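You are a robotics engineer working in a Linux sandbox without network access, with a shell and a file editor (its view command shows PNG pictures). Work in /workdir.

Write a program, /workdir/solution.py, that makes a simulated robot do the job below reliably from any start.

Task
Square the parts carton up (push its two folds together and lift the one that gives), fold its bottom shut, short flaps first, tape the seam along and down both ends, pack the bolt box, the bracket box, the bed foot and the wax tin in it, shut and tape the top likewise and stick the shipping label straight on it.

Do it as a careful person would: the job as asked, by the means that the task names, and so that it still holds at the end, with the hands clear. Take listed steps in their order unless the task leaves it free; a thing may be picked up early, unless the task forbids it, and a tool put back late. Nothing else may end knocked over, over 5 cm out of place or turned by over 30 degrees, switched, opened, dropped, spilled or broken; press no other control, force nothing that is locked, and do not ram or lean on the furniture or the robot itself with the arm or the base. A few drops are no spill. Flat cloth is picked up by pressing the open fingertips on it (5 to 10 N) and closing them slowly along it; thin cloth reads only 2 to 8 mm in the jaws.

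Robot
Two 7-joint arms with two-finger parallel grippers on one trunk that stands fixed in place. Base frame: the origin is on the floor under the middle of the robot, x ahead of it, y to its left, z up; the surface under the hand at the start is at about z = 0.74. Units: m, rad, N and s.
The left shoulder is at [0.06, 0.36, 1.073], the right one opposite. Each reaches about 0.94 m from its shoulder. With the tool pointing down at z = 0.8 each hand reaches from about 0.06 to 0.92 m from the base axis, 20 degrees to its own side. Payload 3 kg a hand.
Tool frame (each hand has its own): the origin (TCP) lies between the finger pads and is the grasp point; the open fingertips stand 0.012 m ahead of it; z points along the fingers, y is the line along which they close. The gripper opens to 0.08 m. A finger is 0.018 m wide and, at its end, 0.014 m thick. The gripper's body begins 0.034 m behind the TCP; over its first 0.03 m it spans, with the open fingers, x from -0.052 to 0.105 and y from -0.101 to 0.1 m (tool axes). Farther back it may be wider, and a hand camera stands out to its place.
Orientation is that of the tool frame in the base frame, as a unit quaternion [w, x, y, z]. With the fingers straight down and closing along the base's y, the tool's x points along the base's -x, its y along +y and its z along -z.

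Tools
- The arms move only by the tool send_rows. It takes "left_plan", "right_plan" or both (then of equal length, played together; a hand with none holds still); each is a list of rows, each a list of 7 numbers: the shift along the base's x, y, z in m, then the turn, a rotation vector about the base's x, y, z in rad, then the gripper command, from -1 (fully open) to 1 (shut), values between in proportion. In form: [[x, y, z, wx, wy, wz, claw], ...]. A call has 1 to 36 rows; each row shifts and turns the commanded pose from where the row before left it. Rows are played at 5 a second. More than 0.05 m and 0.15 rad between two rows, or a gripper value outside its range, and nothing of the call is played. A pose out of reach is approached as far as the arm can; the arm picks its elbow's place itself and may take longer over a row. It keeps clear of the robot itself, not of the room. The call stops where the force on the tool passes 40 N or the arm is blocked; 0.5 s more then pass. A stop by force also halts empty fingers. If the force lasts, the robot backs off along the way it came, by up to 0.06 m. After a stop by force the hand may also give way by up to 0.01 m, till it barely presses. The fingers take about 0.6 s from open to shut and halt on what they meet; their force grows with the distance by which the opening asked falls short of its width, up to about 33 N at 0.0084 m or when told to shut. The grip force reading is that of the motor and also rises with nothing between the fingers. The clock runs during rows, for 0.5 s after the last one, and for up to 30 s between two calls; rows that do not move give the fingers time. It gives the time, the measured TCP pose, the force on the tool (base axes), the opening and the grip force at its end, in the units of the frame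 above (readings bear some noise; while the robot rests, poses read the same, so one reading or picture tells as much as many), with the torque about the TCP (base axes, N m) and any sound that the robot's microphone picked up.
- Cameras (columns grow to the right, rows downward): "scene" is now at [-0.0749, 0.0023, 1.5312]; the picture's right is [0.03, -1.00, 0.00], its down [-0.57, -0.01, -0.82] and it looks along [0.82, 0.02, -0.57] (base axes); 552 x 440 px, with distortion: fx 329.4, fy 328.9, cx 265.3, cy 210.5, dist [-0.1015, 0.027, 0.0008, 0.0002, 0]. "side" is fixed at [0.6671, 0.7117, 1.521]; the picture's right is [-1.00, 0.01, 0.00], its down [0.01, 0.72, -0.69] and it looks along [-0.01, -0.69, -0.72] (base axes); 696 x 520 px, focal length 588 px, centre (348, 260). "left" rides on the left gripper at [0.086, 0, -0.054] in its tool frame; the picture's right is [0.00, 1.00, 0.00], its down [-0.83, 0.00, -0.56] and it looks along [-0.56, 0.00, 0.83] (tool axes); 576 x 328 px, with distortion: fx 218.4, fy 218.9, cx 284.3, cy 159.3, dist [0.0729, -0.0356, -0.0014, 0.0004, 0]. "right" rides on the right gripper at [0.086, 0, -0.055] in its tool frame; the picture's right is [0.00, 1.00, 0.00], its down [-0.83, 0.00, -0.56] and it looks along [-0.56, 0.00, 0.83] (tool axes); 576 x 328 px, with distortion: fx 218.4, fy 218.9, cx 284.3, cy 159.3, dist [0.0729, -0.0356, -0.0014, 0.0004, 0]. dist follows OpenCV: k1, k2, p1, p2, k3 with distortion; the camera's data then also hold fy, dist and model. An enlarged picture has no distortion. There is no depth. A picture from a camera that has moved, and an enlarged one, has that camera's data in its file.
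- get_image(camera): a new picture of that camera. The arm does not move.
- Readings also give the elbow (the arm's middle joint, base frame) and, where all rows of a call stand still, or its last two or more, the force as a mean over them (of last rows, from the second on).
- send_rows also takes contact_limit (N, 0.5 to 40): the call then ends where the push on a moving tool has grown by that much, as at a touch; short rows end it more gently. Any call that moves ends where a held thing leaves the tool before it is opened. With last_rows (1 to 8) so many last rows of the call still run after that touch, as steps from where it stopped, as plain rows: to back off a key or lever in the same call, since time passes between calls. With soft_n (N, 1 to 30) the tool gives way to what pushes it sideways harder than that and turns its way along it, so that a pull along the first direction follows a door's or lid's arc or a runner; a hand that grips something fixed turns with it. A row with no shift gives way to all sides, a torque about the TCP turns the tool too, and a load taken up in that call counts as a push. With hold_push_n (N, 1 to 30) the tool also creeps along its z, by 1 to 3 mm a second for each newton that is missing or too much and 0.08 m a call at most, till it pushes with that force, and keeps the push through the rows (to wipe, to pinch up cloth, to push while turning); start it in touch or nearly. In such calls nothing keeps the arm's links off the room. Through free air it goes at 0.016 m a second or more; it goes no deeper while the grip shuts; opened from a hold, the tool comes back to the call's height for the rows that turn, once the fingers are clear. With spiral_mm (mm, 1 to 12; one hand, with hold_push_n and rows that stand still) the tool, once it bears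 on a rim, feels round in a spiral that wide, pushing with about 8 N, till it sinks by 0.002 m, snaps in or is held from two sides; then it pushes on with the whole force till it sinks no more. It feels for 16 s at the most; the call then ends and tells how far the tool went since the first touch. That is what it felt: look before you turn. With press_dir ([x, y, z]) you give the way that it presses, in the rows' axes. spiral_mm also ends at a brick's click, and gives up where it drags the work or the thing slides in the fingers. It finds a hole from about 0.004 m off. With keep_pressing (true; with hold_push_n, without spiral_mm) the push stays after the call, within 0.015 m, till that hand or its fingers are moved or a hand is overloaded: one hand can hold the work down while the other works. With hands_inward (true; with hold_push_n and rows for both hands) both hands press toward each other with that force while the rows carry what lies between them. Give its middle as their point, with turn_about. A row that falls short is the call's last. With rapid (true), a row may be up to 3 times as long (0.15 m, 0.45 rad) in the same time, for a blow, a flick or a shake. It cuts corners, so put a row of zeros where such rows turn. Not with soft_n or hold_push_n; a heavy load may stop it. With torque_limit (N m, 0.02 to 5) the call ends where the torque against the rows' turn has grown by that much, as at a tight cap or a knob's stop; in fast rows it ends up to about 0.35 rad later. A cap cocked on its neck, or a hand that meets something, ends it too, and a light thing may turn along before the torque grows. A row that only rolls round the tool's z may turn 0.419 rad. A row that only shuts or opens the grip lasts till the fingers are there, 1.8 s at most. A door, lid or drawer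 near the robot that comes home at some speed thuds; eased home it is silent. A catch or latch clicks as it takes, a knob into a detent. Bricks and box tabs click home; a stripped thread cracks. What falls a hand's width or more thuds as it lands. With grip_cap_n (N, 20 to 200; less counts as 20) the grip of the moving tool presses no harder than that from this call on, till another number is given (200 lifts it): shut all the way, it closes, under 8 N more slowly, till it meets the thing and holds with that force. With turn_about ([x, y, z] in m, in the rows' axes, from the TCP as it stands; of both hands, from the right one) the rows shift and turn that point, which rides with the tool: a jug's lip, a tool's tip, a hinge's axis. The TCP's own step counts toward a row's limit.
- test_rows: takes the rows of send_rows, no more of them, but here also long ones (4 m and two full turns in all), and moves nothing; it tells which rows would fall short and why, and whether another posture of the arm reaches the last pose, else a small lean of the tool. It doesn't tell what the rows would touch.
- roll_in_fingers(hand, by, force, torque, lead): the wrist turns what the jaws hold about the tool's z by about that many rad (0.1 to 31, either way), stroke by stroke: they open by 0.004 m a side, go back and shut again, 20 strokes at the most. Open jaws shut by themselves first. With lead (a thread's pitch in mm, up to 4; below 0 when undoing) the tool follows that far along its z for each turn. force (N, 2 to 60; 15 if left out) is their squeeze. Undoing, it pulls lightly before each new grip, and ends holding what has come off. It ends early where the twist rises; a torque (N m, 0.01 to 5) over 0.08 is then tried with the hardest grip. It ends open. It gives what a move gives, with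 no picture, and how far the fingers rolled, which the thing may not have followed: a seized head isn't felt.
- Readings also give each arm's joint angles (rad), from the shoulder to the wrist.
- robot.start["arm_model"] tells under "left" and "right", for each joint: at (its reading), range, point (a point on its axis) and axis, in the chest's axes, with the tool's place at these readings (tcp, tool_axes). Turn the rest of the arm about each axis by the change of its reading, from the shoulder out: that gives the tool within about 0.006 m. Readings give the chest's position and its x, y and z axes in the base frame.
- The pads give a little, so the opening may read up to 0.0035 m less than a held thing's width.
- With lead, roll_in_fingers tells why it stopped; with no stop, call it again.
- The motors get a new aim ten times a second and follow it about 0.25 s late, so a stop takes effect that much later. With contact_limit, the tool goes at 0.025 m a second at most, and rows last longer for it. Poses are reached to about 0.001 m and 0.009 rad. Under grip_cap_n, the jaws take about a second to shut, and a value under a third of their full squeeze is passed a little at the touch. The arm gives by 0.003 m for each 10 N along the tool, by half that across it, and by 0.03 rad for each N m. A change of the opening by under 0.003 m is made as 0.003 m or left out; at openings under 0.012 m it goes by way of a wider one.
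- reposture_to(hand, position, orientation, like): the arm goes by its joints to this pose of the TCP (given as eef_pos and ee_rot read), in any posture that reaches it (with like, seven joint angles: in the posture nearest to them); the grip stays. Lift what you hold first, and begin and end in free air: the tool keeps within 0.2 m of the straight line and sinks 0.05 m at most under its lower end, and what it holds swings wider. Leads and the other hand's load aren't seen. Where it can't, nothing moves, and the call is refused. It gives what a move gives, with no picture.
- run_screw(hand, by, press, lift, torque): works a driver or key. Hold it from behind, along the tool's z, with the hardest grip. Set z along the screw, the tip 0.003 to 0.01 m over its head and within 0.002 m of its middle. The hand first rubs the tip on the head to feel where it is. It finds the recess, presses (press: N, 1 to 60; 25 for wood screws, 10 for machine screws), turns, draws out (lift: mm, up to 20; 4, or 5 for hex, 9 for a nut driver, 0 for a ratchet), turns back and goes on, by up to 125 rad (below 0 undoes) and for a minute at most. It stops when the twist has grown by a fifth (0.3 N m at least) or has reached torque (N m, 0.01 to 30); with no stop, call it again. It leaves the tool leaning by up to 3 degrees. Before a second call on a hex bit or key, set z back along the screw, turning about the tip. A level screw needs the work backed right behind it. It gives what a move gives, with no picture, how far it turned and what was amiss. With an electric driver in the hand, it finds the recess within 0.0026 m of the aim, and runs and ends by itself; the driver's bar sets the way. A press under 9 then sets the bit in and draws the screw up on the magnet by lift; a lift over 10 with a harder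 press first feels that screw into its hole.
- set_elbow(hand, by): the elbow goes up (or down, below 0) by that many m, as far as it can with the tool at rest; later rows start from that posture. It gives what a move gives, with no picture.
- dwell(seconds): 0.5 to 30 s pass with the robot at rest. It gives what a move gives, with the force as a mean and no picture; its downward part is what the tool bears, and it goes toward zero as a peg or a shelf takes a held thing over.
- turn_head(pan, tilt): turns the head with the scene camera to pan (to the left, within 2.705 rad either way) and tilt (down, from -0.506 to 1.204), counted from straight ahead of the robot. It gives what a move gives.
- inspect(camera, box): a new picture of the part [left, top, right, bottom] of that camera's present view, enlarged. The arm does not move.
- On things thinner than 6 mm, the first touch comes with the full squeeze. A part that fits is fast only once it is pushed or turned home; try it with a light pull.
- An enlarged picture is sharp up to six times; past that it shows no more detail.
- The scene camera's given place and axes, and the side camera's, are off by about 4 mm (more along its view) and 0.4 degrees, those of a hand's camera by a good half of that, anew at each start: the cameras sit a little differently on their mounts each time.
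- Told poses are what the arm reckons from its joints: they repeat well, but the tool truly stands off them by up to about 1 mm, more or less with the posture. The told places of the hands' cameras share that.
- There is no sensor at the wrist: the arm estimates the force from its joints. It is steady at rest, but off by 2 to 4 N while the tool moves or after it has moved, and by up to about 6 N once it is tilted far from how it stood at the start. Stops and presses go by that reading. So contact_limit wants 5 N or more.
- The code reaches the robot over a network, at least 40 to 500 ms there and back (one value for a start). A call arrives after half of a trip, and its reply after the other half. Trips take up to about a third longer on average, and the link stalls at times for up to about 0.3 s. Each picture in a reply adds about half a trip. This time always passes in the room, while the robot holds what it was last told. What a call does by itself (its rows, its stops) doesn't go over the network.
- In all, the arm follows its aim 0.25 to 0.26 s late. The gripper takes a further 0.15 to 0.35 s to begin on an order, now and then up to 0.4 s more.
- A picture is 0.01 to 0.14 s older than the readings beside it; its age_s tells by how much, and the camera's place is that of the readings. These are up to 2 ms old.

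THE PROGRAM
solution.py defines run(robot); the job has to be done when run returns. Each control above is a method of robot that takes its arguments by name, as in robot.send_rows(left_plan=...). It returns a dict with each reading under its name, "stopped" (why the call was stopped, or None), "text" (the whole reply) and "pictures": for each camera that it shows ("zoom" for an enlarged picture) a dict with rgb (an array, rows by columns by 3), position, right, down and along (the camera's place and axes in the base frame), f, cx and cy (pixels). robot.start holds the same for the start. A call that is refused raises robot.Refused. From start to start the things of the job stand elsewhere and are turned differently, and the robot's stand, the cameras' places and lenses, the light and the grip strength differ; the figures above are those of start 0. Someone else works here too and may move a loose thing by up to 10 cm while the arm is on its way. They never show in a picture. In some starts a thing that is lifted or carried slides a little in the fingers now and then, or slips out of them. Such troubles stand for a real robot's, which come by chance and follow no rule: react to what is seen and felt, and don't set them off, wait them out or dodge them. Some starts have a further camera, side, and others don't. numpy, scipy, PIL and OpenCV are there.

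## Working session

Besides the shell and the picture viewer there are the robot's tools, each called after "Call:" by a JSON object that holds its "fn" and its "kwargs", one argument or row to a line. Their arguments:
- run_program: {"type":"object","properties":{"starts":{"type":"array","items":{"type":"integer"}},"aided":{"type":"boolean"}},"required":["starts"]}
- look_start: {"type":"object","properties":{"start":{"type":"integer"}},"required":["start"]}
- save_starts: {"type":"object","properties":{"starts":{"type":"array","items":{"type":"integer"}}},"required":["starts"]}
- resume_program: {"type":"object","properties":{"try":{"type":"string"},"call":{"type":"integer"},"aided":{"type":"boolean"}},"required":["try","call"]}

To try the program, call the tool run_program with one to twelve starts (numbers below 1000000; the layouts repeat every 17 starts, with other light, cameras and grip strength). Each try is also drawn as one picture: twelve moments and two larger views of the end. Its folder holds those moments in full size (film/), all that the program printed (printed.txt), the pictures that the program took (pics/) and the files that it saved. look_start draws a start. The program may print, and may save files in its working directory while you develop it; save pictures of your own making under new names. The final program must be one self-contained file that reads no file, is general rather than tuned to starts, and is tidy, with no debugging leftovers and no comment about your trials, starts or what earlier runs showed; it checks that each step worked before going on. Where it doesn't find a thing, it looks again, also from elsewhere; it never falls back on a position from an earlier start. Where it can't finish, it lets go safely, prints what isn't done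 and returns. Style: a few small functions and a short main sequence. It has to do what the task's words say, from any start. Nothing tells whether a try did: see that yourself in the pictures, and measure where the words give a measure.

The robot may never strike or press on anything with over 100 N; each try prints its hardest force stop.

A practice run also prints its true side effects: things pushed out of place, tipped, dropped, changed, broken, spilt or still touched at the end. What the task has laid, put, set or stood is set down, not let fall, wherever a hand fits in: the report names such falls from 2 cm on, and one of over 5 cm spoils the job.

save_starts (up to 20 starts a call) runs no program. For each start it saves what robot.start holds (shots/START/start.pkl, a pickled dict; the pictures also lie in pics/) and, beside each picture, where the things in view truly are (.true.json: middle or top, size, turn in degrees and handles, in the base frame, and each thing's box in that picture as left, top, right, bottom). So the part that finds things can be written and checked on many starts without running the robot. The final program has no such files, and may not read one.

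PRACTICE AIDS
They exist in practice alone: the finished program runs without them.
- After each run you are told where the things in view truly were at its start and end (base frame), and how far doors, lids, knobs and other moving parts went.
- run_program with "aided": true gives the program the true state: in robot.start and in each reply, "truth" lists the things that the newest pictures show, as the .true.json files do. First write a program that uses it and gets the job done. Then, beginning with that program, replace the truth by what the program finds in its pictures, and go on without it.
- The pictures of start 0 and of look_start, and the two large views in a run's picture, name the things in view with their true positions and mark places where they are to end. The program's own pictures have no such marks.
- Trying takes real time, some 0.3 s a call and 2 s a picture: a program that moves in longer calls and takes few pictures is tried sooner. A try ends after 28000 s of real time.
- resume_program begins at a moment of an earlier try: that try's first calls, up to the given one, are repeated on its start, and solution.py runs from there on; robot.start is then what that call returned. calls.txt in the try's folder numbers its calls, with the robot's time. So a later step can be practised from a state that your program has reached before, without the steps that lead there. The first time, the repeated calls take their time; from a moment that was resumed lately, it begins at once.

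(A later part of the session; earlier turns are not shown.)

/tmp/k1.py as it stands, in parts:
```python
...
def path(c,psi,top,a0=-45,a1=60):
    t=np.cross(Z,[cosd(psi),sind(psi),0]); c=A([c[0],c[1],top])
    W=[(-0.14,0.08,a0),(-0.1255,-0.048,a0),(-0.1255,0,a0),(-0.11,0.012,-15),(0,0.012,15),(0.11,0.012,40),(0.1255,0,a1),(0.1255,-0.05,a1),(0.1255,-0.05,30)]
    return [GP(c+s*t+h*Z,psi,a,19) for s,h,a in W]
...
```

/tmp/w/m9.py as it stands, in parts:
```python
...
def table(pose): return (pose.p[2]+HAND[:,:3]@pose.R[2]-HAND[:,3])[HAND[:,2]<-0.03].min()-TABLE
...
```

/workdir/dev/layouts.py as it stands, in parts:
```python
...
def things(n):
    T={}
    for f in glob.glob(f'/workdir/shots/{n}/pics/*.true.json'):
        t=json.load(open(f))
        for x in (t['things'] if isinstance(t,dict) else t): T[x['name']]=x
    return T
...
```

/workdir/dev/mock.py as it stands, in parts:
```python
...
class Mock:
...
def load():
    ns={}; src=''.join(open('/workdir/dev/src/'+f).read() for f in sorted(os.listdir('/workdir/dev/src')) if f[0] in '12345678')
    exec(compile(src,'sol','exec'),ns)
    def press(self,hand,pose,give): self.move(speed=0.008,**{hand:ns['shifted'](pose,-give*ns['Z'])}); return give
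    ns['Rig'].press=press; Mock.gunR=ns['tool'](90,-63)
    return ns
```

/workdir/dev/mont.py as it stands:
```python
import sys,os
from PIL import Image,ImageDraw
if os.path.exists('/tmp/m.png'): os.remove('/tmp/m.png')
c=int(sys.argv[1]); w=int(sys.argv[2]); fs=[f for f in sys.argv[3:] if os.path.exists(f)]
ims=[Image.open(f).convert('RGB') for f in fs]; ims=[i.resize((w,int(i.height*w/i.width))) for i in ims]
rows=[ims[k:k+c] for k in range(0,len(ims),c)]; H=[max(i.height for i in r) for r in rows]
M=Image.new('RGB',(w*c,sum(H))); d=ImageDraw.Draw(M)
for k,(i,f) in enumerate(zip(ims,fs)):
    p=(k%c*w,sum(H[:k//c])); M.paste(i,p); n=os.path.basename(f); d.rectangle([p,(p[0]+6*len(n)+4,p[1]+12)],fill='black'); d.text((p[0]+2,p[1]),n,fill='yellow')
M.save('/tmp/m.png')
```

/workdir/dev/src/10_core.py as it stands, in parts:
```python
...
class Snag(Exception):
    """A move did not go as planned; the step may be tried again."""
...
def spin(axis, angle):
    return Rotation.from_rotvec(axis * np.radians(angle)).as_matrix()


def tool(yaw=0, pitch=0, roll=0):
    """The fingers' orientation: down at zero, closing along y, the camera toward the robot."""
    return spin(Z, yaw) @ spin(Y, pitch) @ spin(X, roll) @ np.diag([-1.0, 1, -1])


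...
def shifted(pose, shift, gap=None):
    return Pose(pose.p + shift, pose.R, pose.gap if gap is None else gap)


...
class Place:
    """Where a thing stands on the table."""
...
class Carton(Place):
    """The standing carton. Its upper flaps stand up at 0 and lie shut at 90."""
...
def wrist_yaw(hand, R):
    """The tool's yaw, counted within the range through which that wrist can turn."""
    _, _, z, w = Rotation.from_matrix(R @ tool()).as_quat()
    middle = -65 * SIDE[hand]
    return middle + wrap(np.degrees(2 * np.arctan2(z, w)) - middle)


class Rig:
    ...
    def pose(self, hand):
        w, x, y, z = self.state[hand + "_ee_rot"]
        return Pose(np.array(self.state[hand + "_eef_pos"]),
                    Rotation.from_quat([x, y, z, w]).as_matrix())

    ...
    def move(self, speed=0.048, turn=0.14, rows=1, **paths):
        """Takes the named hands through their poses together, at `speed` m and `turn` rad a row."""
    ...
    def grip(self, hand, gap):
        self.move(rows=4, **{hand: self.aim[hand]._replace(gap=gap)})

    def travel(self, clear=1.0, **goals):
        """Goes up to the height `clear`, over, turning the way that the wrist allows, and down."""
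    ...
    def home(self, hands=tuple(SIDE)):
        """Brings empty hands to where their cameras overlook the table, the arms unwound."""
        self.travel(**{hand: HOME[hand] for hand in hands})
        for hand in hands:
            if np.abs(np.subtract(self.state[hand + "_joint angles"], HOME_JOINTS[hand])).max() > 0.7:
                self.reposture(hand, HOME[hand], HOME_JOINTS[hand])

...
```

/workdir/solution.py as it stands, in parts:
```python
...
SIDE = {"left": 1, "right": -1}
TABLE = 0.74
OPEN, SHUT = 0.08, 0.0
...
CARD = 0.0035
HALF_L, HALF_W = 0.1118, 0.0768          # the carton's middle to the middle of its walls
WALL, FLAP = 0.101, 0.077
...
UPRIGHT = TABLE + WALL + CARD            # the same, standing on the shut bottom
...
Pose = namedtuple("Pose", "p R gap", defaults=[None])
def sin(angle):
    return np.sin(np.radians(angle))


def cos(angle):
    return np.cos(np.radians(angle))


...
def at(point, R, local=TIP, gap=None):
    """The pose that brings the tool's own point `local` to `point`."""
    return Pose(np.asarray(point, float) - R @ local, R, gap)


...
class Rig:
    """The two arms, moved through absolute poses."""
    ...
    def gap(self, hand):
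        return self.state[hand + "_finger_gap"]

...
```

```bash
cd /workdir/runs; grep -l "label\|0.817" */solution.py | tr '\n' ' '; for x in 026_start14 027_start14; do echo "== $x"; awk '/^def run/,0' $x/solution.py | head -22; cut -c1-150 $x/log.txt | grep -v FT | head -14; done; python3 ../dev/mont.py 3 500 028_start14/{a,b,c,d,e,f}.png
```

```text
027_start14/solution.py 029_start14/solution.py 030_start14/solution.py 031_start14/solution.py 032_start14/solution.py 033_start14/solution.py 034_start14/solution.py 035_start14/solution.py 036_start14/solution.py 037_start14/solution.py 038_start14/solution.py 039_start14/solution.py 040_start14/solution.py 041_start14/solution.py 042_start14/solution.py 043_start14/solution.py 044_start14/solution.py 045_start14/solution.py 046_start14/solution.py == 026_start14
def run(robot):
    g=Rig(robot); B=19; y=0.044
    g.go(left=[(g.cmd['left'][0]+[0,0.02,0.04],None),([0.62,0.25,1.0],None),cam_pose([0.75,0.04,0.91],0.24,[-0.15,-1,-0.45],[0,0,-1])],lg=-1)
    g.go(left=cam_pose([0.777,0.04,0.895],0.22,[-0.4,-1,-0.3],[0,0,-1]))
    zoom(g,'left',[0.777,0.04,0.895],0.14,'a')
[t=352.5]  l:[0.7712 0.1889 0.9204] F=[ 1.6 -3.9 -2. ] g=0.08 ERR 0.012  
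[t=354.0]  l:[0.787  0.1822 0.9069] F=[-1.7 -4.7 -1.4] g=0.08 ERR 0.047 RERR 0.178   left hand out of reach, approached as far as the arm can: row 2 (
== 027_start14
def run(robot):
    g=Rig(robot)
    e=A([0.8035,0.33,0.815]); th=38
    R=frame([cosd(th),0,-sind(th)],[0,1,0])
    g.go(left=([0.66,0.33,0.98],rz(-90)@DOWN),right=([0.66,-0.1,1.0],rz(0)@DOWN),quiet=True)
    g.go(left=(e-0.07*R[:,2],R),right=cam_pose([0.80,0.33,0.83],0.33,[0.25,1,-0.25],[0,0,-1]),lg=-0.2)
    log(g.last['left_joint angles'])
    def view(n,p=e+[0.02,0,0.01],s=0.2): FT(g,'left'); zoom(g,'right',p,s,n); truth(g,None,cams=('side',),show=('label',))
    view('a')
    g.go(left=(e+[0.008,0,0.002],R),speed=0.01); view('b')
    g.go(lg=1,n=5); view('c')
    g.go(left=(e+[0.012,0,0.02],R),speed=0.004); view('d')
    g.go(left=(e+[0.012,0,0.05],R),speed=0.004); view('e')
    g.go(left=(e+[0.0,0,0.11],R),speed=0.006); view('f',e+[0.02,0,0.06],0.25)
[t=9.7]  l:[0.7426 0.332  0.8637] F=[ 0.5  0.6 -4.9] g=0.048 ERR 0.008 RERR 0.043 r:[0.742  0.0857 0.858 ] F=[ 0.  -1.2  2.5] g=0.08 ERR 0.017 RERR 0.
[-0.763, 0.817, 0.791, 1.88, -2.393, 0.361, 0.335]
   T  label feeder:[0.886, 0.33, 0.777] y-90.0 t0 shipping label:[0.856, 0.33, 0.815] y-90.0 t0
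[t=15.2]  l:[0.8116 0.3295 0.8173] F=[ 1.1 -1.9 -4.7] g=0.048  
   T  label feeder:[0.886, 0.33, 0.777] y-90.0 t0 shipping label:[0.856, 0.33, 0.815] y-90.0 t0
[t=20.9]  l:[0.812  0.3292 0.8288] F=[-1.4  1.9 14. ] g=0.0034 ERR 0.012  
   T  label feeder:[0.886, 0.33, 0.777] y-90.0 t0 shipping label:[0.857, 0.33, 0.823] y-90.0 t0
[t=25.8]  l:[0.8157 0.3286 0.8364] F=[ 0.7 -1.1 -2.6] g=0.0003  
   T  label feeder:[0.886, 0.33, 0.777] y-90.0 t0 shipping label:[0.86, 0.33, 0.828] y-90.0 t6
[t=31.2]  l:[0.8154 0.3295 0.8662] F=[ 1.4 -0.8 -5.1] g=0.0003  
   T  label feeder:[0.886, 0.33, 0.777] y-90.0 t0 shipping label:[0.855, 0.33, 0.843] y-90.0 t32
[t=37.2]  l:[0.8036 0.3289 0.9268] F=[ 2.1 -1.6 -5.2] g=0.0003  
   T  label feeder:[0.886, 0.33, 0.777] y-90.0 t0 shipping label:[0.836, 0.33, 0.894] y-90.0 t48
```

View /tmp/m.png

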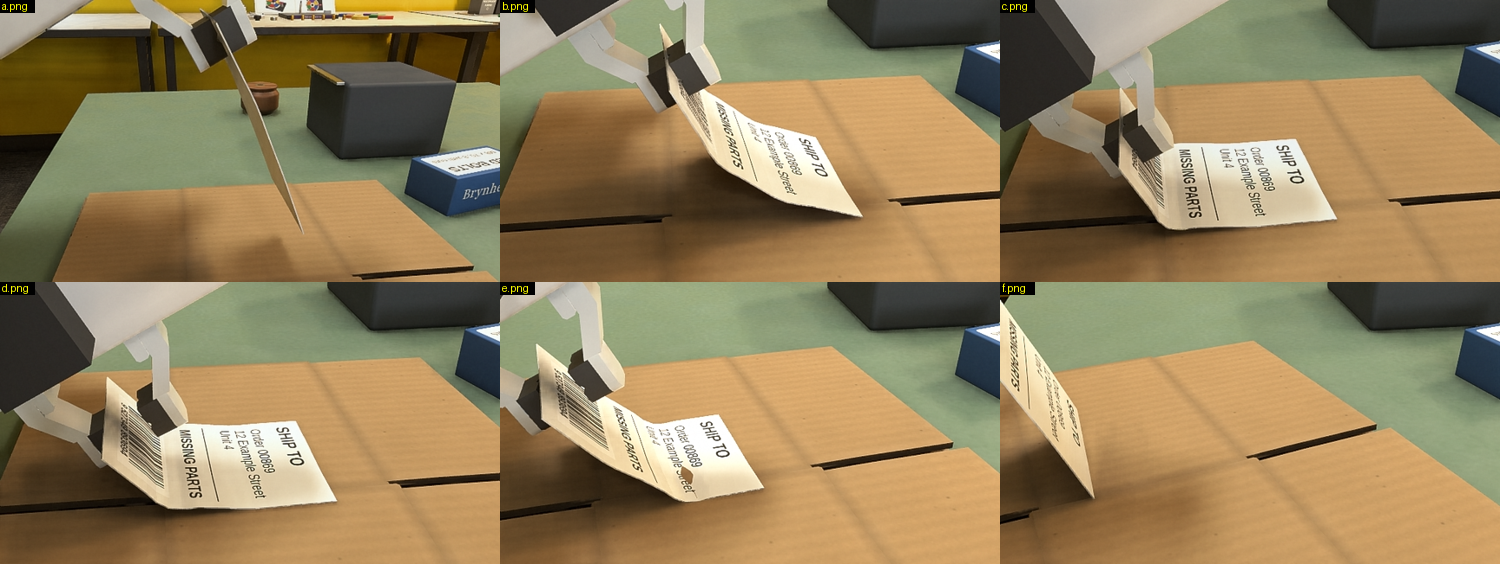

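```bash
cd /workdir/dev; cat > src/50_pack.py <<'E'


# ---------------------------------------------------------------- planning grasps

def balls(xs, ys, zs, radius):
    return [(x, y, z, radius) for x in xs for y in ys for z in zs]


# The hand as balls in the tool frame: body, camera, plug, last link and, at the end, the fingers.
HAND = np.array(balls((-0.018, 0, 0.018), np.linspace(-0.089, 0.089, 11), (-0.046, -0.07, -0.093), 0.012)
                + balls((0.079, 0.095), (-0.006, 0.006), (-0.059, -0.072), 0.011)
                + balls((-0.041,), (-0.03, 0, 0.03), (-0.053, -0.07), 0.012)
                + balls((0,), (0,), (-0.15, -0.18, -0.21), 0.052)
                + balls((0,), (-0.045, 0.045), (0.002, -0.012, -0.027), 0.01))
OPEN_CARTON = [Part(0.31, 0.155, 0.172), Part(0.225, 0.28, 0.152)]
FLOOR = TABLE + CARD
STOWAGE = {"bolt box": (0.031, FLOOR), "bracket box": (0.033, FLOOR + 0.032),   # across the carton, and on what
           "bed foot": (-0.045, FLOOR), "wax tin": (-0.044, FLOOR + 0.036)}

Grasp = namedtuple("Grasp", "hand pick put room")


def hand_points(pose):
    return pose.p + HAND[:, :3] @ pose.R.T


def wrist(hand, pose):
    """Where the wrist's centre comes to lie, and how much reach the arm has left there."""
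    shoulder = np.array([0.06, 0.36 * SIDE[hand], 1.073])
    joint = pose.p - 0.207 * pose.R[:, 2]
    toward = pose.R[:, :2] @ pose.R[:, :2].T @ (shoulder - joint)
    centre = joint + 0.088 * toward / np.linalg.norm(toward)
    azimuth = np.degrees(np.arctan2(*(joint - shoulder)[1::-1]))
    twist = abs(SIDE[hand] * (wrist_yaw(hand, pose.R) - azimuth) + 45)
    return centre, min(0.715 - np.linalg.norm(centre - shoulder), (161 - twist) * 0.002)


def distances(points, obstacles):
    """Each point's distance from the nearest of the obstacles, which are (place, parts) pairs."""
    gaps = []
    for place, parts in obstacles:
        for part in parts:
            d = np.abs((points - place.point(part.along, part.across)) @ spin(Z, place.yaw))
            if part.round:
                d[:, 0], d[:, 1] = np.hypot(d[:, 0], d[:, 1]), 0
            gaps.append(np.linalg.norm(np.maximum(d - [part.length / 2, part.width / 2, part.height], 0), axis=1))
    return np.min(gaps, axis=0)


def room_at(hand, pose, obstacles):
    """The least margin that the arm has in this pose: in its reach, over the table and among the obstacles."""
    centre, reach = wrist(hand, pose)
    if reach < 0:
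        return reach
    points, radii = np.vstack([centre, hand_points(pose)]), np.r_[0.07, HAND[:, 3]]
    return min(reach, (points[:, 2] - radii - TABLE)[:-6].min(), (distances(points, obstacles) - radii).min())


def room_inside(hand, pose, carton):
    """The same between the carton's long walls and their spread flaps."""
    _, across, up = ((hand_points(pose) - carton.point(z=carton.rim)) @ spin(Z, carton.yaw)).T
    inward = HALF_W - CARD / 2 - np.abs(across)
    over_flap = inward * cos(carton.long_flaps) - up * sin(carton.long_flaps)
    return min(wrist(hand, pose)[1], (np.maximum(inward, over_flap) - HAND[:, 3]).min())


def on_item(item, point, yaw, lean, offset=0.0, roll=0):
    """The hand high up on an item that stands on `point`."""
    part = item.parts[0]
    height = max(part.height - (0.008 if part.round or roll else 0.003),
                 0.004 + 0.012 * cos(lean) + 0.009 * abs(sin(lean)) + 0.048 * abs(sin(roll)))
    return Pose(point + spin(Z, yaw) @ [offset, 0, height], tool(yaw, 0, roll) @ spin(Y, lean))


def best_of(options):
    """Of (grasp, cost) pairs, the grasp with the most room that reaches least toward the back of the table."""
    def merit(option):
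        (hand, pick, put, room), cost = option
        outermost = (hand_points(pick)[:, 0] + HAND[:, 3]).max()
        turning = abs(wrist_yaw(hand, pick.R) - wrist_yaw(hand, put.R))
        return min(room, 0.012) + 0.1 * min(room, 0.04) - 0.15 * max(outermost - 0.95, 0) - 5e-6 * turning - cost

    return max(options, key=merit)[0]


def plan_packing(item, place, carton, obstacles):
    """Chooses the hand, its heading and its lean for taking the item straight into the carton.

    The hand only fits in with its fingers closing along the carton, so the items make two stacks at its middle.
    """
    part, (across, rest) = item.parts[0], STOWAGE[item.name]
    headings, offsets = (range(0, 360, 15), [0]) if part.round else ([place.yaw, place.yaw + 180], [0, -0.012, 0.012])
    options = []
    for hand, lean, offset, tilt in product(SIDE, range(-20, 41, 5), offsets, (0, -10, 10)):
        point = carton.point(0, across, rest + 0.006 + abs(sin(tilt)) * part.length / 2)
        put = max((on_item(item, point, carton.yaw + turn, lean, offset) for turn in (90, -90)),
                  key=lambda pose: room_inside(hand, pose, carton))
        inside = room_inside(hand, put, carton)
        for yaw in headings:
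            pick = on_item(item, place.point(), yaw, lean + tilt, offset)
            room = inside if inside < 0 else min(inside, room_at(hand, pick, [*obstacles, (carton, OPEN_CARTON)]))
            options.append((Grasp(hand, pick, put, room), 0.08 * abs(offset) + 0.0005 * abs(tilt)))
    return best_of(options)


def plan_fetching(item, place, carton, obstacles, free_places):
    """For an item that cannot be packed from where it stands: a move to a place from which it can."""
    headings, offset = (range(0, 360, 10), 0.005) if item.parts[0].round else (place.yaw + np.r_[0, 180], 0.02)
    options = []
    for hand, yaw, askew, lean, shift, roll in product(SIDE, headings, [0] if item.parts[0].round else [0, -15, 15],
                                                       range(-35, 56, 5), (0, -offset, offset), (0, -16, 16)):
        pick = on_item(item, place.point(), yaw + askew, lean, shift, roll)
        options.append((Grasp(hand, pick, pick, room_at(hand, pick, obstacles)),
                        0.0002 * abs(roll) + 0.0001 * abs(askew) + 0.00002 * abs(lean) + 0.05 * abs(shift)))
    hand, pick, _, room = best_of(options)
    nearest_first = sorted(free_places, key=lambda free: np.linalg.norm(free.point() - place.point()))
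    for free, turn in product(nearest_first if room > 0 else [], (0, 45, -45, 90, -90)):
        goal = replace(free, yaw=place.yaw + turn)
        put = Pose(goal.point() + spin(Z, turn) @ (pick.p - place.point()) + 0.003 * Z, spin(Z, turn) @ pick.R)
        if room_at(hand, put, obstacles) > 0.012 and plan_packing(item, goal, carton, obstacles).room > 0.008:
            return Grasp(hand, pick, put, room)
    raise Snag(f"no room for a hand at the {item.name}")


# ---------------------------------------------------------------- packing

def carry(rig, item, grasp, clear):
    """Takes the item from just under the hand and sets it down, passing over things at the height `clear`."""
    hand, pick, put, _ = grasp
    width = item.parts[0].width
    rig.move(speed=0.015, **{hand: pick})
    rig.grip(hand, SHUT)
    if not -0.005 < rig.gap(hand) - width < 0.012:
        raise Snag(f"missed the {item.name}")
    rig.move(speed=0.015, **{hand: shifted(pick, 0.03 * Z)})
    rig.travel(clear, **{hand: shifted(put, 0.08 * Z)})
    rig.move(speed=0.012, **{hand: put})
    rig.grip(hand, width + 0.02)
    rig.move(speed=0.02, **{hand: shifted(put, 0.08 * Z)})
E
cat > src/60_label.py <<'E'


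# ---------------------------------------------------------------- the label

LABEL_ACROSS = -0.038                    # beside the seam, on the near flap
LABEL_POSTURE = [-0.9, 1.1, 1.2, 1.9, -1.9, 0.7, -0.3]


def on_label(label, back=0.0, up=0.0, gap=None):
    """The left hand at the end of the label that overhangs its feeder."""
    return at(label.point(0, -0.0515, TABLE + 0.077 + up), tool(label.yaw, 0, 52), (0, 0, back), gap)


def take_label(rig, label):
    rig.move(left=on_label(label), speed=0.012)
    rig.grip("left", SHUT)
    rig.move(left=[on_label(label, up=0.05), on_label(label, 0.015, 0.11)], speed=0.008)


def over_carton(carton, along, height):
    """The left hand holding the label steeply, to lay it down toward the far end."""
    return Pose(carton.point(along, LABEL_ACROSS, carton.rim + CARD + height), tool(carton.yaw - 90, 0, 28))


def rub_down(rig, carton, points, stay=False):
    """Presses the right fingertips on (along, across) points of the label."""
    def finger(along, across, height):
        return at(carton.point(along, LABEL_ACROSS + across, carton.rim + CARD + height),
                  tool(carton.yaw + 90, -60), (0.009, 0, 0.012), SHUT)

    for point in points:
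        rig.move(right=finger(*point, 0.012), speed=0.025)
        rig.press("right", finger(*point, 0), 0.006)
        if not (stay and point == points[-1]):
            rig.move(right=finger(*point, 0.012), speed=0.015)


def stick_label(rig, carton):
    """Lays the label on; the right hand holds it down while it is peeled off the left finger."""
    beside = at(carton.point(0.035, LABEL_ACROSS - 0.08, carton.rim + 0.04), tool(carton.yaw + 90, -60), gap=SHUT)
    rig.travel(0.99, left=over_carton(carton, 0, 0.125), right=beside)
    rig.move(left=[over_carton(carton, -0.008, 0.07), over_carton(carton, -0.026, 0.048),
                   over_carton(carton, -0.0335, 0.033)], speed=0.007)
    rub_down(rig, carton, [(0.035, -0.018), (0.004, -0.018)], stay=True)
    rig.grip("left", 0.015)
    rig.move(left=[over_carton(carton, -0.06, 0.045), over_carton(carton, -0.09, 0.07)], speed=0.007)
    rig.move(left=over_carton(carton, -0.14, 0.17), right=shifted(rig.aim["right"], 0.018 * Z))
    rub_down(rig, carton, [(-0.025, 0), (-0.042, 0), (0, 0.01), (0.04, 0.01)])
    rig.move(right=beside)
E
cat > /tmp/w/m8.py <<'E'
import sys; sys.path.insert(0,'/workdir/dev')
import mock,layouts,time; globals().update(mock.load())
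np.set_printoptions(precision=2,suppress=True,linewidth=200)
def carton_boxes(c):
    R=spin(Z,c.yaw); o=[]
    for s in(1,-1):
        o.append(('wall',c.point(0,s*HALF_W,0.792),R,np.array([HALF_L,.002,.052]))); o.append(('end',c.point(s*HALF_L,0,0.792),R,np.array([.002,HALF_W,.052])))
        Rl=R@spin(X,s*c.long_flaps); o.append(('long',c.point(0,s*HALF_W,c.rim)+Rl[:,2]*FLAP/2,Rl,np.array([HALF_L,.002,FLAP/2])))
        Rs=R@spin(Y,-s*c.short_flaps); o.append(('short',c.point(s*HALF_L,0,c.rim)+Rs[:,2]*FLAP/2,Rs,np.array([.002,HALF_W,FLAP/2])))
    return o
def world(n):
    T=layouts.things(n); T.setdefault('red tape gun',dict(centre=[0.764,-0.371 if n==11 else -0.271],yaw=10))
    return {t.name:(Place(*T[t.name]['centre'][:2],T[t.name]['yaw']),t.parts) for t in (BOLT_BOX,BRACKET_BOX,BED_FOOT,WAX_TIN,GUN,FEEDER)}
def boxes(W): return [(k,pl.point(q.along,q.across,TABLE+q.height/2),spin(Z,pl.yaw),np.array([q.length,q.width,q.height])/2) for k,(pl,ps) in W.items() for q in ps]+[('table',np.array([0.85,0,0.7]),np.eye(3),np.array([.31,.7,.04]))]
def show(g):
    lean=np.degrees(np.arcsin(g.pick.R[2,0])); l2=np.degrees(np.arcsin(g.put.R[2,0])); roll=np.degrees(np.arcsin(g.pick.R[2,1]))
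    return '%s y%d>%d d%d>%d%s r%d x%.2f'%(g.hand[0],wrist_yaw(g.hand,g.pick.R),wrist_yaw(g.hand,g.put.R),round(lean),round(l2),' roll%d'%roll if abs(roll)>1 else '',1e3*g.room,(g.pick.p[0]+HAND[:,:3]@g.pick.R[0]+HAND[:,3]).max())
def sim(it,g,B,clear):
    m=mock.Mock(); rig=Rig(m); m.card=it.parts[0].width; m.margin=0.0; m.margin2=0.02; m.boxes=B
    rig.travel(clear,**{g.hand:shifted(g.pick,0.04*Z,OPEN)}); carry(rig,it,g,clear); m.quiet=True; rig.home([g.hand])
if __name__=='__main__':
  for n in range(17):
    W=world(n); c=Carton(0.675,max(0.04,W[GUN.name][0].y+0.245),-45,UPRIGHT,-54,-33); o='%2d'%n
    flat=(Place(0.615,np.clip(W[GUN.name][0].y+0.28,-0.055,0.11),90),[Part(0.37,0.254,0.0125)])
    for it in (BOLT_BOX,BRACKET_BOX,BED_FOOT,WAX_TIN):
        p=W.pop(it.name)[0]; obs=list(W.values())
        if plan_packing(it,p,c,obs).room<0.005:
            free=[Place(x,y) for x in np.arange(0.62,0.83,0.04) for y in np.arange(-0.5,0.51,0.04) if distances(np.array([[x,y,TABLE]]),obs+[flat,(c,OPEN_CARTON)])[0]>0.085]
            t=time.time(); f=plan_fetching(it,p,c,obs+[flat],free); sim(it,f,boxes(W),0.88)
            R=f.put.R@f.pick.R.T; q=f.put.p-R@(f.pick.p-p.point()); p=Place(q[0],q[1],p.yaw+np.degrees(np.arctan2(R[1,0],R[0,0])))
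            o+=' FETCH '+show(f)+str(q[:2])+'%.0fs'%(time.time()-t)
        W[it.name]=(p,it.parts)
    for it in (BOLT_BOX,BRACKET_BOX,BED_FOOT,WAX_TIN):
        p=W.pop(it.name)[0]; obs=list(W.values())
        g=plan_packing(it,p,c,obs); o+=' | '+show(g); sim(it,g,carton_boxes(c)+boxes(W),0.96)
    print(o)
E
time python3 /tmp/w/m8.py | cut -c1-260
```

```text
  carry:637 left err 0.101 slack 0.03 j4 jump 0.55 [ 0.5  1.5  1.   0.1 -1.6  1.7 -1.7]
  carry:637 near -0.006 left hand-short
  carry:637 arms 0.012 neck-hand
  carry:637 left err 0.100 slack 0.03 j4 jump 0.05 [ 0.5  1.6  1.   0.1 -1.6  1.6 -1.6]
  carry:637 near -0.017 left hand-short
  carry:638 left err 0.099 slack 0.03 j4 jump 0.20 [ 0.5  1.7  0.7  0.1 -1.4  1.5 -1.6]
  carry:638 near -0.042 left neck-long
  carry:639 left err 0.092 slack 0.03 j4 jump 0.00 [ 0.5  1.7  0.7  0.1 -1.4  1.5 -1.6]
  carry:639 near -0.042 left neck-long
  carry:640 left err 0.100 slack 0.03 j4 jump 0.50 [ 0.5  1.6  1.   0.1 -1.6  1.6 -1.6]
  carry:640 near -0.030 left hand-short
  carry:632 near -0.001 right neck-long
  carry:633 near -0.000 right neck-long
  carry:636 near -0.001 right neck-long
  carry:638 near -0.016 right neck-long
  carry:639 near -0.016 right neck-long
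 0 FETCH l y-33>-78 d-29>-29 roll15 r22 x0.93[0.74 0.46]1s | l y91>-135 d35>35 r11 x0.84 | r y177>225 d35>35 r10 x0.96 | l y-150>45 d35>35 r9 x0.72 | r y60>45 d25>25 r14 x0.91
  carry:638 near -0.004 left neck-short
  carry:639 near -0.004 left neck-short
 1 | l y-43>-135 d35>35 r11 x0.79 | r y146>225 d25>25 r26 x0.91 | l y45>45 d35>35 r9 x0.79 | r y45>45 d25>25 r14 x0.86
  carry:638 near -0.004 left neck-short
  carry:639 near -0.004 left neck-short
 2 FETCH r y28>73 d-30>-30 r23 x0.94[ 0.82 -0.38]1s | l y-70>-135 d35>35 r11 x0.74 | r y88>225 d25>25 r26 x0.92 | l y75>45 d35>35 r9 x0.85 | r y45>45 d25>25 r14 x0.79
  carry:638 near -0.003 left neck-short
  carry:639 near -0.003 left neck-short
 3 FETCH l y-114>-114 d38>38 roll15 r14 x0.96[0.7  0.34]4s | l y-138>-135 d35>35 r11 x0.83 | r y16>45 d0>0 r11 x0.89 | l y15>45 d35>35 r9 x0.87 | r y45>45 d25>25 r14 x0.83
  sim:20 left err 0.000 slack 0.21 j5 jump 0.51 [-0.6  0.6  0.6  2.1 -2.7  0.2 -0.9]
  carry:637 left err 0.000 slack 0.27 j5 jump 0.56 [ 0.4  0.7  0.1  1.7 -0.8  0.8 -1.2]
  carry:638 near -0.016 right neck-long
  carry:639 near -0.016 right neck-long
  carry:640 near -0.003 right neck-long
 4 FETCH l y-200>-155 d45>45 r18 x0.91[0.7  0.42]4s | l y-190>-135 d40>30 r11 x0.66 | r y186>225 d40>40 r13 x0.91 | l y45>45 d35>35 r9 x0.84 | r y45>45 d25>25 r14 x0.85
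  carry:638 near -0.006 left neck-long
  carry:639 near -0.006 left neck-long
 5 | l y-187>-135 d35>35 r11 x0.76 | r y153>225 d25>25 r26 x0.93 | l y105>45 d35>35 r9 x0.92 | r y45>45 d25>25 r14 x0.87Traceback (most recent call last):
  File "/tmp/w/m8.py", line 29, in <module>
    t=time.time(); f=plan_fetching(it,p,c,obs+[flat],free); sim(it,f,boxes(W),0.88)
                     ~~~~~~~~~~~~~^^^^^^^^^^^^^^^^^^^^^^^^
  File "sol", line 623, in plan_fetching
Snag: no room for a hand at the wax tin

real	1m14.005s
user	1m13.253s
sys	0m0.178s
```

```bash
cd /workdir/dev && wc -l src/* && cat src/10_core.py src/15_things.py
```

```text
  216 src/10_core.py
   14 src/15_things.py
  185 src/30_carton.py
   86 src/40_tape.py
  139 src/50_pack.py
   49 src/60_label.py
  112 src/90_dev.py
  801 total
"""Squares up, tapes, packs, shuts and labels the parts carton.

Lengths are in metres and angles in degrees. Places on a thing are given
"along" and "across" it, heights in the base frame.
"""
from collections import namedtuple
from dataclasses import dataclass, replace
from itertools import product

import cv2
import numpy as np
from scipy.spatial.transform import Rotation

SIDE = {"left": 1, "right": -1}
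TABLE = 0.74
OPEN, SHUT = 0.08, 0.0
TIP = (0, 0, 0.012)                      # the fingertips, in the tool frame
X, Y, Z = np.eye(3)

CARD = 0.0035
HALF_L, HALF_W = 0.1118, 0.0768          # the carton's middle to the middle of its walls
WALL, FLAP = 0.101, 0.077
FLAT_L, FLAT_W = 0.185, 0.127            # half sizes of the flat carton
UPSIDE_DOWN = TABLE + WALL + FLAP        # height of the upper creases, standing on open flaps
UPRIGHT = TABLE + WALL + CARD            # the same, standing on the shut bottom
CREASE_TIME = 2.0                        # seconds for which a crease is held bent


class Snag(Exception):
    """A move did not go as planned; the step may be tried again."""


class Failed(Exception):
    """The job cannot be carried on."""


# ---------------------------------------------------------------- geometry

Pose = namedtuple("Pose", "p R gap", defaults=[None])


def sin(angle):
    return np.sin(np.radians(angle))


def cos(angle):
    return np.cos(np.radians(angle))


def wrap(angle, period=360):
    return (angle + period / 2) % period - period / 2


def spin(axis, angle):
    return Rotation.from_rotvec(axis * np.radians(angle)).as_matrix()


def tool(yaw=0, pitch=0, roll=0):
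    """The fingers' orientation: down at zero, closing along y, the camera toward the robot."""
    return spin(Z, yaw) @ spin(Y, pitch) @ spin(X, roll) @ np.diag([-1.0, 1, -1])


def at(point, R, local=TIP, gap=None):
    """The pose that brings the tool's own point `local` to `point`."""
    return Pose(np.asarray(point, float) - R @ local, R, gap)


def shifted(pose, shift, gap=None):
    return Pose(pose.p + shift, pose.R, pose.gap if gap is None else gap)


@dataclass
class Place:
    """Where a thing stands on the table."""
    x: float
    y: float
    yaw: float = 0.0

    def point(self, along=0.0, across=0.0, z=TABLE):
        return np.array([self.x, self.y, z]) + spin(Z, self.yaw) @ [along, across, 0]

    def toward(self, goal, share):
        return Place(*(a + (b - a) * share for a, b in
                       ((self.x, goal.x), (self.y, goal.y), (self.yaw, goal.yaw))))

    def near(self, other, distance, angle=360):
        return (np.hypot(self.x - other.x, self.y - other.y) < distance
                and abs(wrap(self.yaw - other.yaw, 180)) < angle)

    def facing(self, yaw):
        """The same place for a thing whose ends are alike, its yaw within 90 of `yaw`."""
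        return replace(self, yaw=yaw + wrap(self.yaw - yaw, 180))


@dataclass
class Carton(Place):
    """The standing carton. Its upper flaps stand up at 0 and lie shut at 90."""
    rim: float = UPRIGHT
    long_flaps: float = 0.0
    short_flaps: float = 0.0
    skew: float = 0.0


SPOT = Place(0.675, 0.04, -45)           # where, and at which heading, the carton is worked on


# ---------------------------------------------------------------- the arms

HOME = {hand: Pose(np.array([0.58, SPOT.y + side * 0.27, 1.10]), tool(), OPEN)
        for hand, side in SIDE.items()}
HOME_JOINTS = {"left": [0.05, -0.07, 0.05, 2.1, 0, 1.13, 0.1],
               "right": [0.12, -0.06, 0.13, 2.06, 0, 1.14, 0.24]}


def wrist_yaw(hand, R):
    """The tool's yaw, counted within the range through which that wrist can turn."""
    _, _, z, w = Rotation.from_matrix(R @ tool()).as_quat()
    middle = -65 * SIDE[hand]
    return middle + wrap(np.degrees(2 * np.arctan2(z, w)) - middle)


class Rig:
    """The two arms, moved through absolute poses."""

    def __init__(self, robot):
        self.robot = robot
        self.state = robot.start
        self.aim = {hand: self.pose(hand)._replace(gap=OPEN) for hand in SIDE}

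    def pose(self, hand):
        w, x, y, z = self.state[hand + "_ee_rot"]
        return Pose(np.array(self.state[hand + "_eef_pos"]),
                    Rotation.from_quat([x, y, z, w]).as_matrix())

    def gap(self, hand):
        return self.state[hand + "_finger_gap"]

    def settle(self, hands):
        """Takes the measured poses as the commanded ones."""
        for hand in hands:
            self.aim[hand] = self.pose(hand)._replace(gap=self.aim[hand].gap)

    def move(self, speed=0.048, turn=0.14, rows=1, **paths):
        """Takes the named hands through their poses together, at `speed` m and `turn` rad a row."""
        paths = {hand: [path] if isinstance(path, Pose) else path for hand, path in paths.items()}
        plans = {hand: [] for hand in paths}
        for k in range(max(map(len, paths.values()))):
            steps = {}
            for hand, path in paths.items():
                last, goal = self.aim[hand], path[min(k, len(path) - 1)]
                steps[hand] = np.r_[goal.p - last.p, Rotation.from_matrix(goal.R @ last.R.T).as_rotvec()]
                self.aim[hand] = goal._replace(gap=last.gap if goal.gap is None else goal.gap)
            count = int(np.ceil(max(max(np.linalg.norm(s[:3]) / speed, np.linalg.norm(s[3:]) / turn, rows)
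                                    for s in steps.values()) - 1e-6))
            for hand, step in steps.items():
                plans[hand] += [[*(step / count).tolist(), float(1 - 2 * self.aim[hand].gap / OPEN)]] * count
        for k in range(0, max(map(len, plans.values())), 36):
            self.state = self.robot.send_rows(**{hand + "_plan": plan[k:k + 36] for hand, plan in plans.items()})
            if self.state["stopped"]:
                self.settle(paths)
                raise Snag(self.state["stopped"])
        if any(np.linalg.norm(self.pose(hand).p - self.aim[hand].p) > 0.025 for hand in paths):
            self.settle(paths)
            raise Snag("a hand fell short of its aim")

    def both(self, path, **pace):
        """Moves both hands through path(side), the side being 1 for the left and -1 for the right."""
        self.move(left=path(1), right=path(-1), **pace)

    def grip(self, hand, gap):
        self.move(rows=4, **{hand: self.aim[hand]._replace(gap=gap)})

    def travel(self, clear=1.0, **goals):
        """Goes up to the height `clear`, over, turning the way that the wrist allows, and down."""
        paths = {}
        for hand, goal in goals.items():
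            start = self.aim[hand]
            yaws = wrist_yaw(hand, start.R), wrist_yaw(hand, goal.R)
            upright = spin(Z, -yaws[0]) @ start.R
            lean = Rotation.from_matrix(spin(Z, -yaws[1]) @ goal.R @ upright.T).as_rotvec()
            ends = [np.r_[p[:2], max(p[2], clear)] for p in (start.p, goal.p)]
            paths[hand] = [Pose(ends[0] + (ends[1] - ends[0]) * share,
                                spin(Z, np.interp(share, (0, 1), yaws))
                                @ Rotation.from_rotvec(lean * share).as_matrix() @ upright,
                                goal.gap if share else None)
                           for share in (0, 0.5, 1)] + [goal]
        self.move(**paths)

    def reposture(self, hand, pose, joints):
        x, y, z, w = Rotation.from_matrix(pose.R).as_quat().tolist()
        self.state = self.robot.reposture_to(hand=hand, position=pose.p.tolist(),
                                             orientation=[w, x, y, z], like=list(joints))
        self.settle([hand])

    def lower_elbow(self, hand, height):
        excess = self.state[hand + "_elbow"][2] - height
        if excess > 0.01:
            self.state = self.robot.set_elbow(hand=hand, by=-float(excess))

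    def home(self, hands=tuple(SIDE)):
        """Brings empty hands to where their cameras overlook the table, the arms unwound."""
        self.travel(**{hand: HOME[hand] for hand in hands})
        for hand in hands:
            if np.abs(np.subtract(self.state[hand + "_joint angles"], HOME_JOINTS[hand])).max() > 0.7:
                self.reposture(hand, HOME[hand], HOME_JOINTS[hand])

    def press(self, hand, pose, give):
        """Lowers the hand from `pose` till the arm gives by `give`; returns how far it went on."""
        depth = give
        for _ in range(5):
            self.move(speed=0.008, **{hand: shifted(pose, -depth * Z)})
            missing = give - (self.pose(hand).p - self.aim[hand].p)[2]
            if abs(missing) < 0.0015:
                return depth
            depth += missing
        raise Snag("nothing to press on")


# ---------------------------------------------------------------- the things of the job

Part = namedtuple("Part", "length width height along across round", defaults=[0, 0, False])
Thing = namedtuple("Thing", "name parts")

BOLT_BOX = Thing("bolt box", [Part(0.085, 0.048, 0.032)])
BRACKET_BOX = Thing("bracket box", [Part(0.075, 0.052, 0.034)])
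BED_FOOT = Thing("bed foot", [Part(0.052, 0.052, 0.036, round=True)])
WAX_TIN = Thing("wax tin", [Part(0.053, 0.053, 0.025, round=True)])
GUN = Thing("red tape gun", [Part(0.13, 0.022, 0.045, -0.088, -0.018), Part(0.106, 0.106, 0.058, 0.035, 0.009, True),
                             Part(0.09, 0.04, 0.058, 0.11, -0.04)])
FEEDER = Thing("shipping label", [Part(0.12, 0.118, 0.075, 0, 0.03), Part(0.07, 0.105, 0.075)])
```

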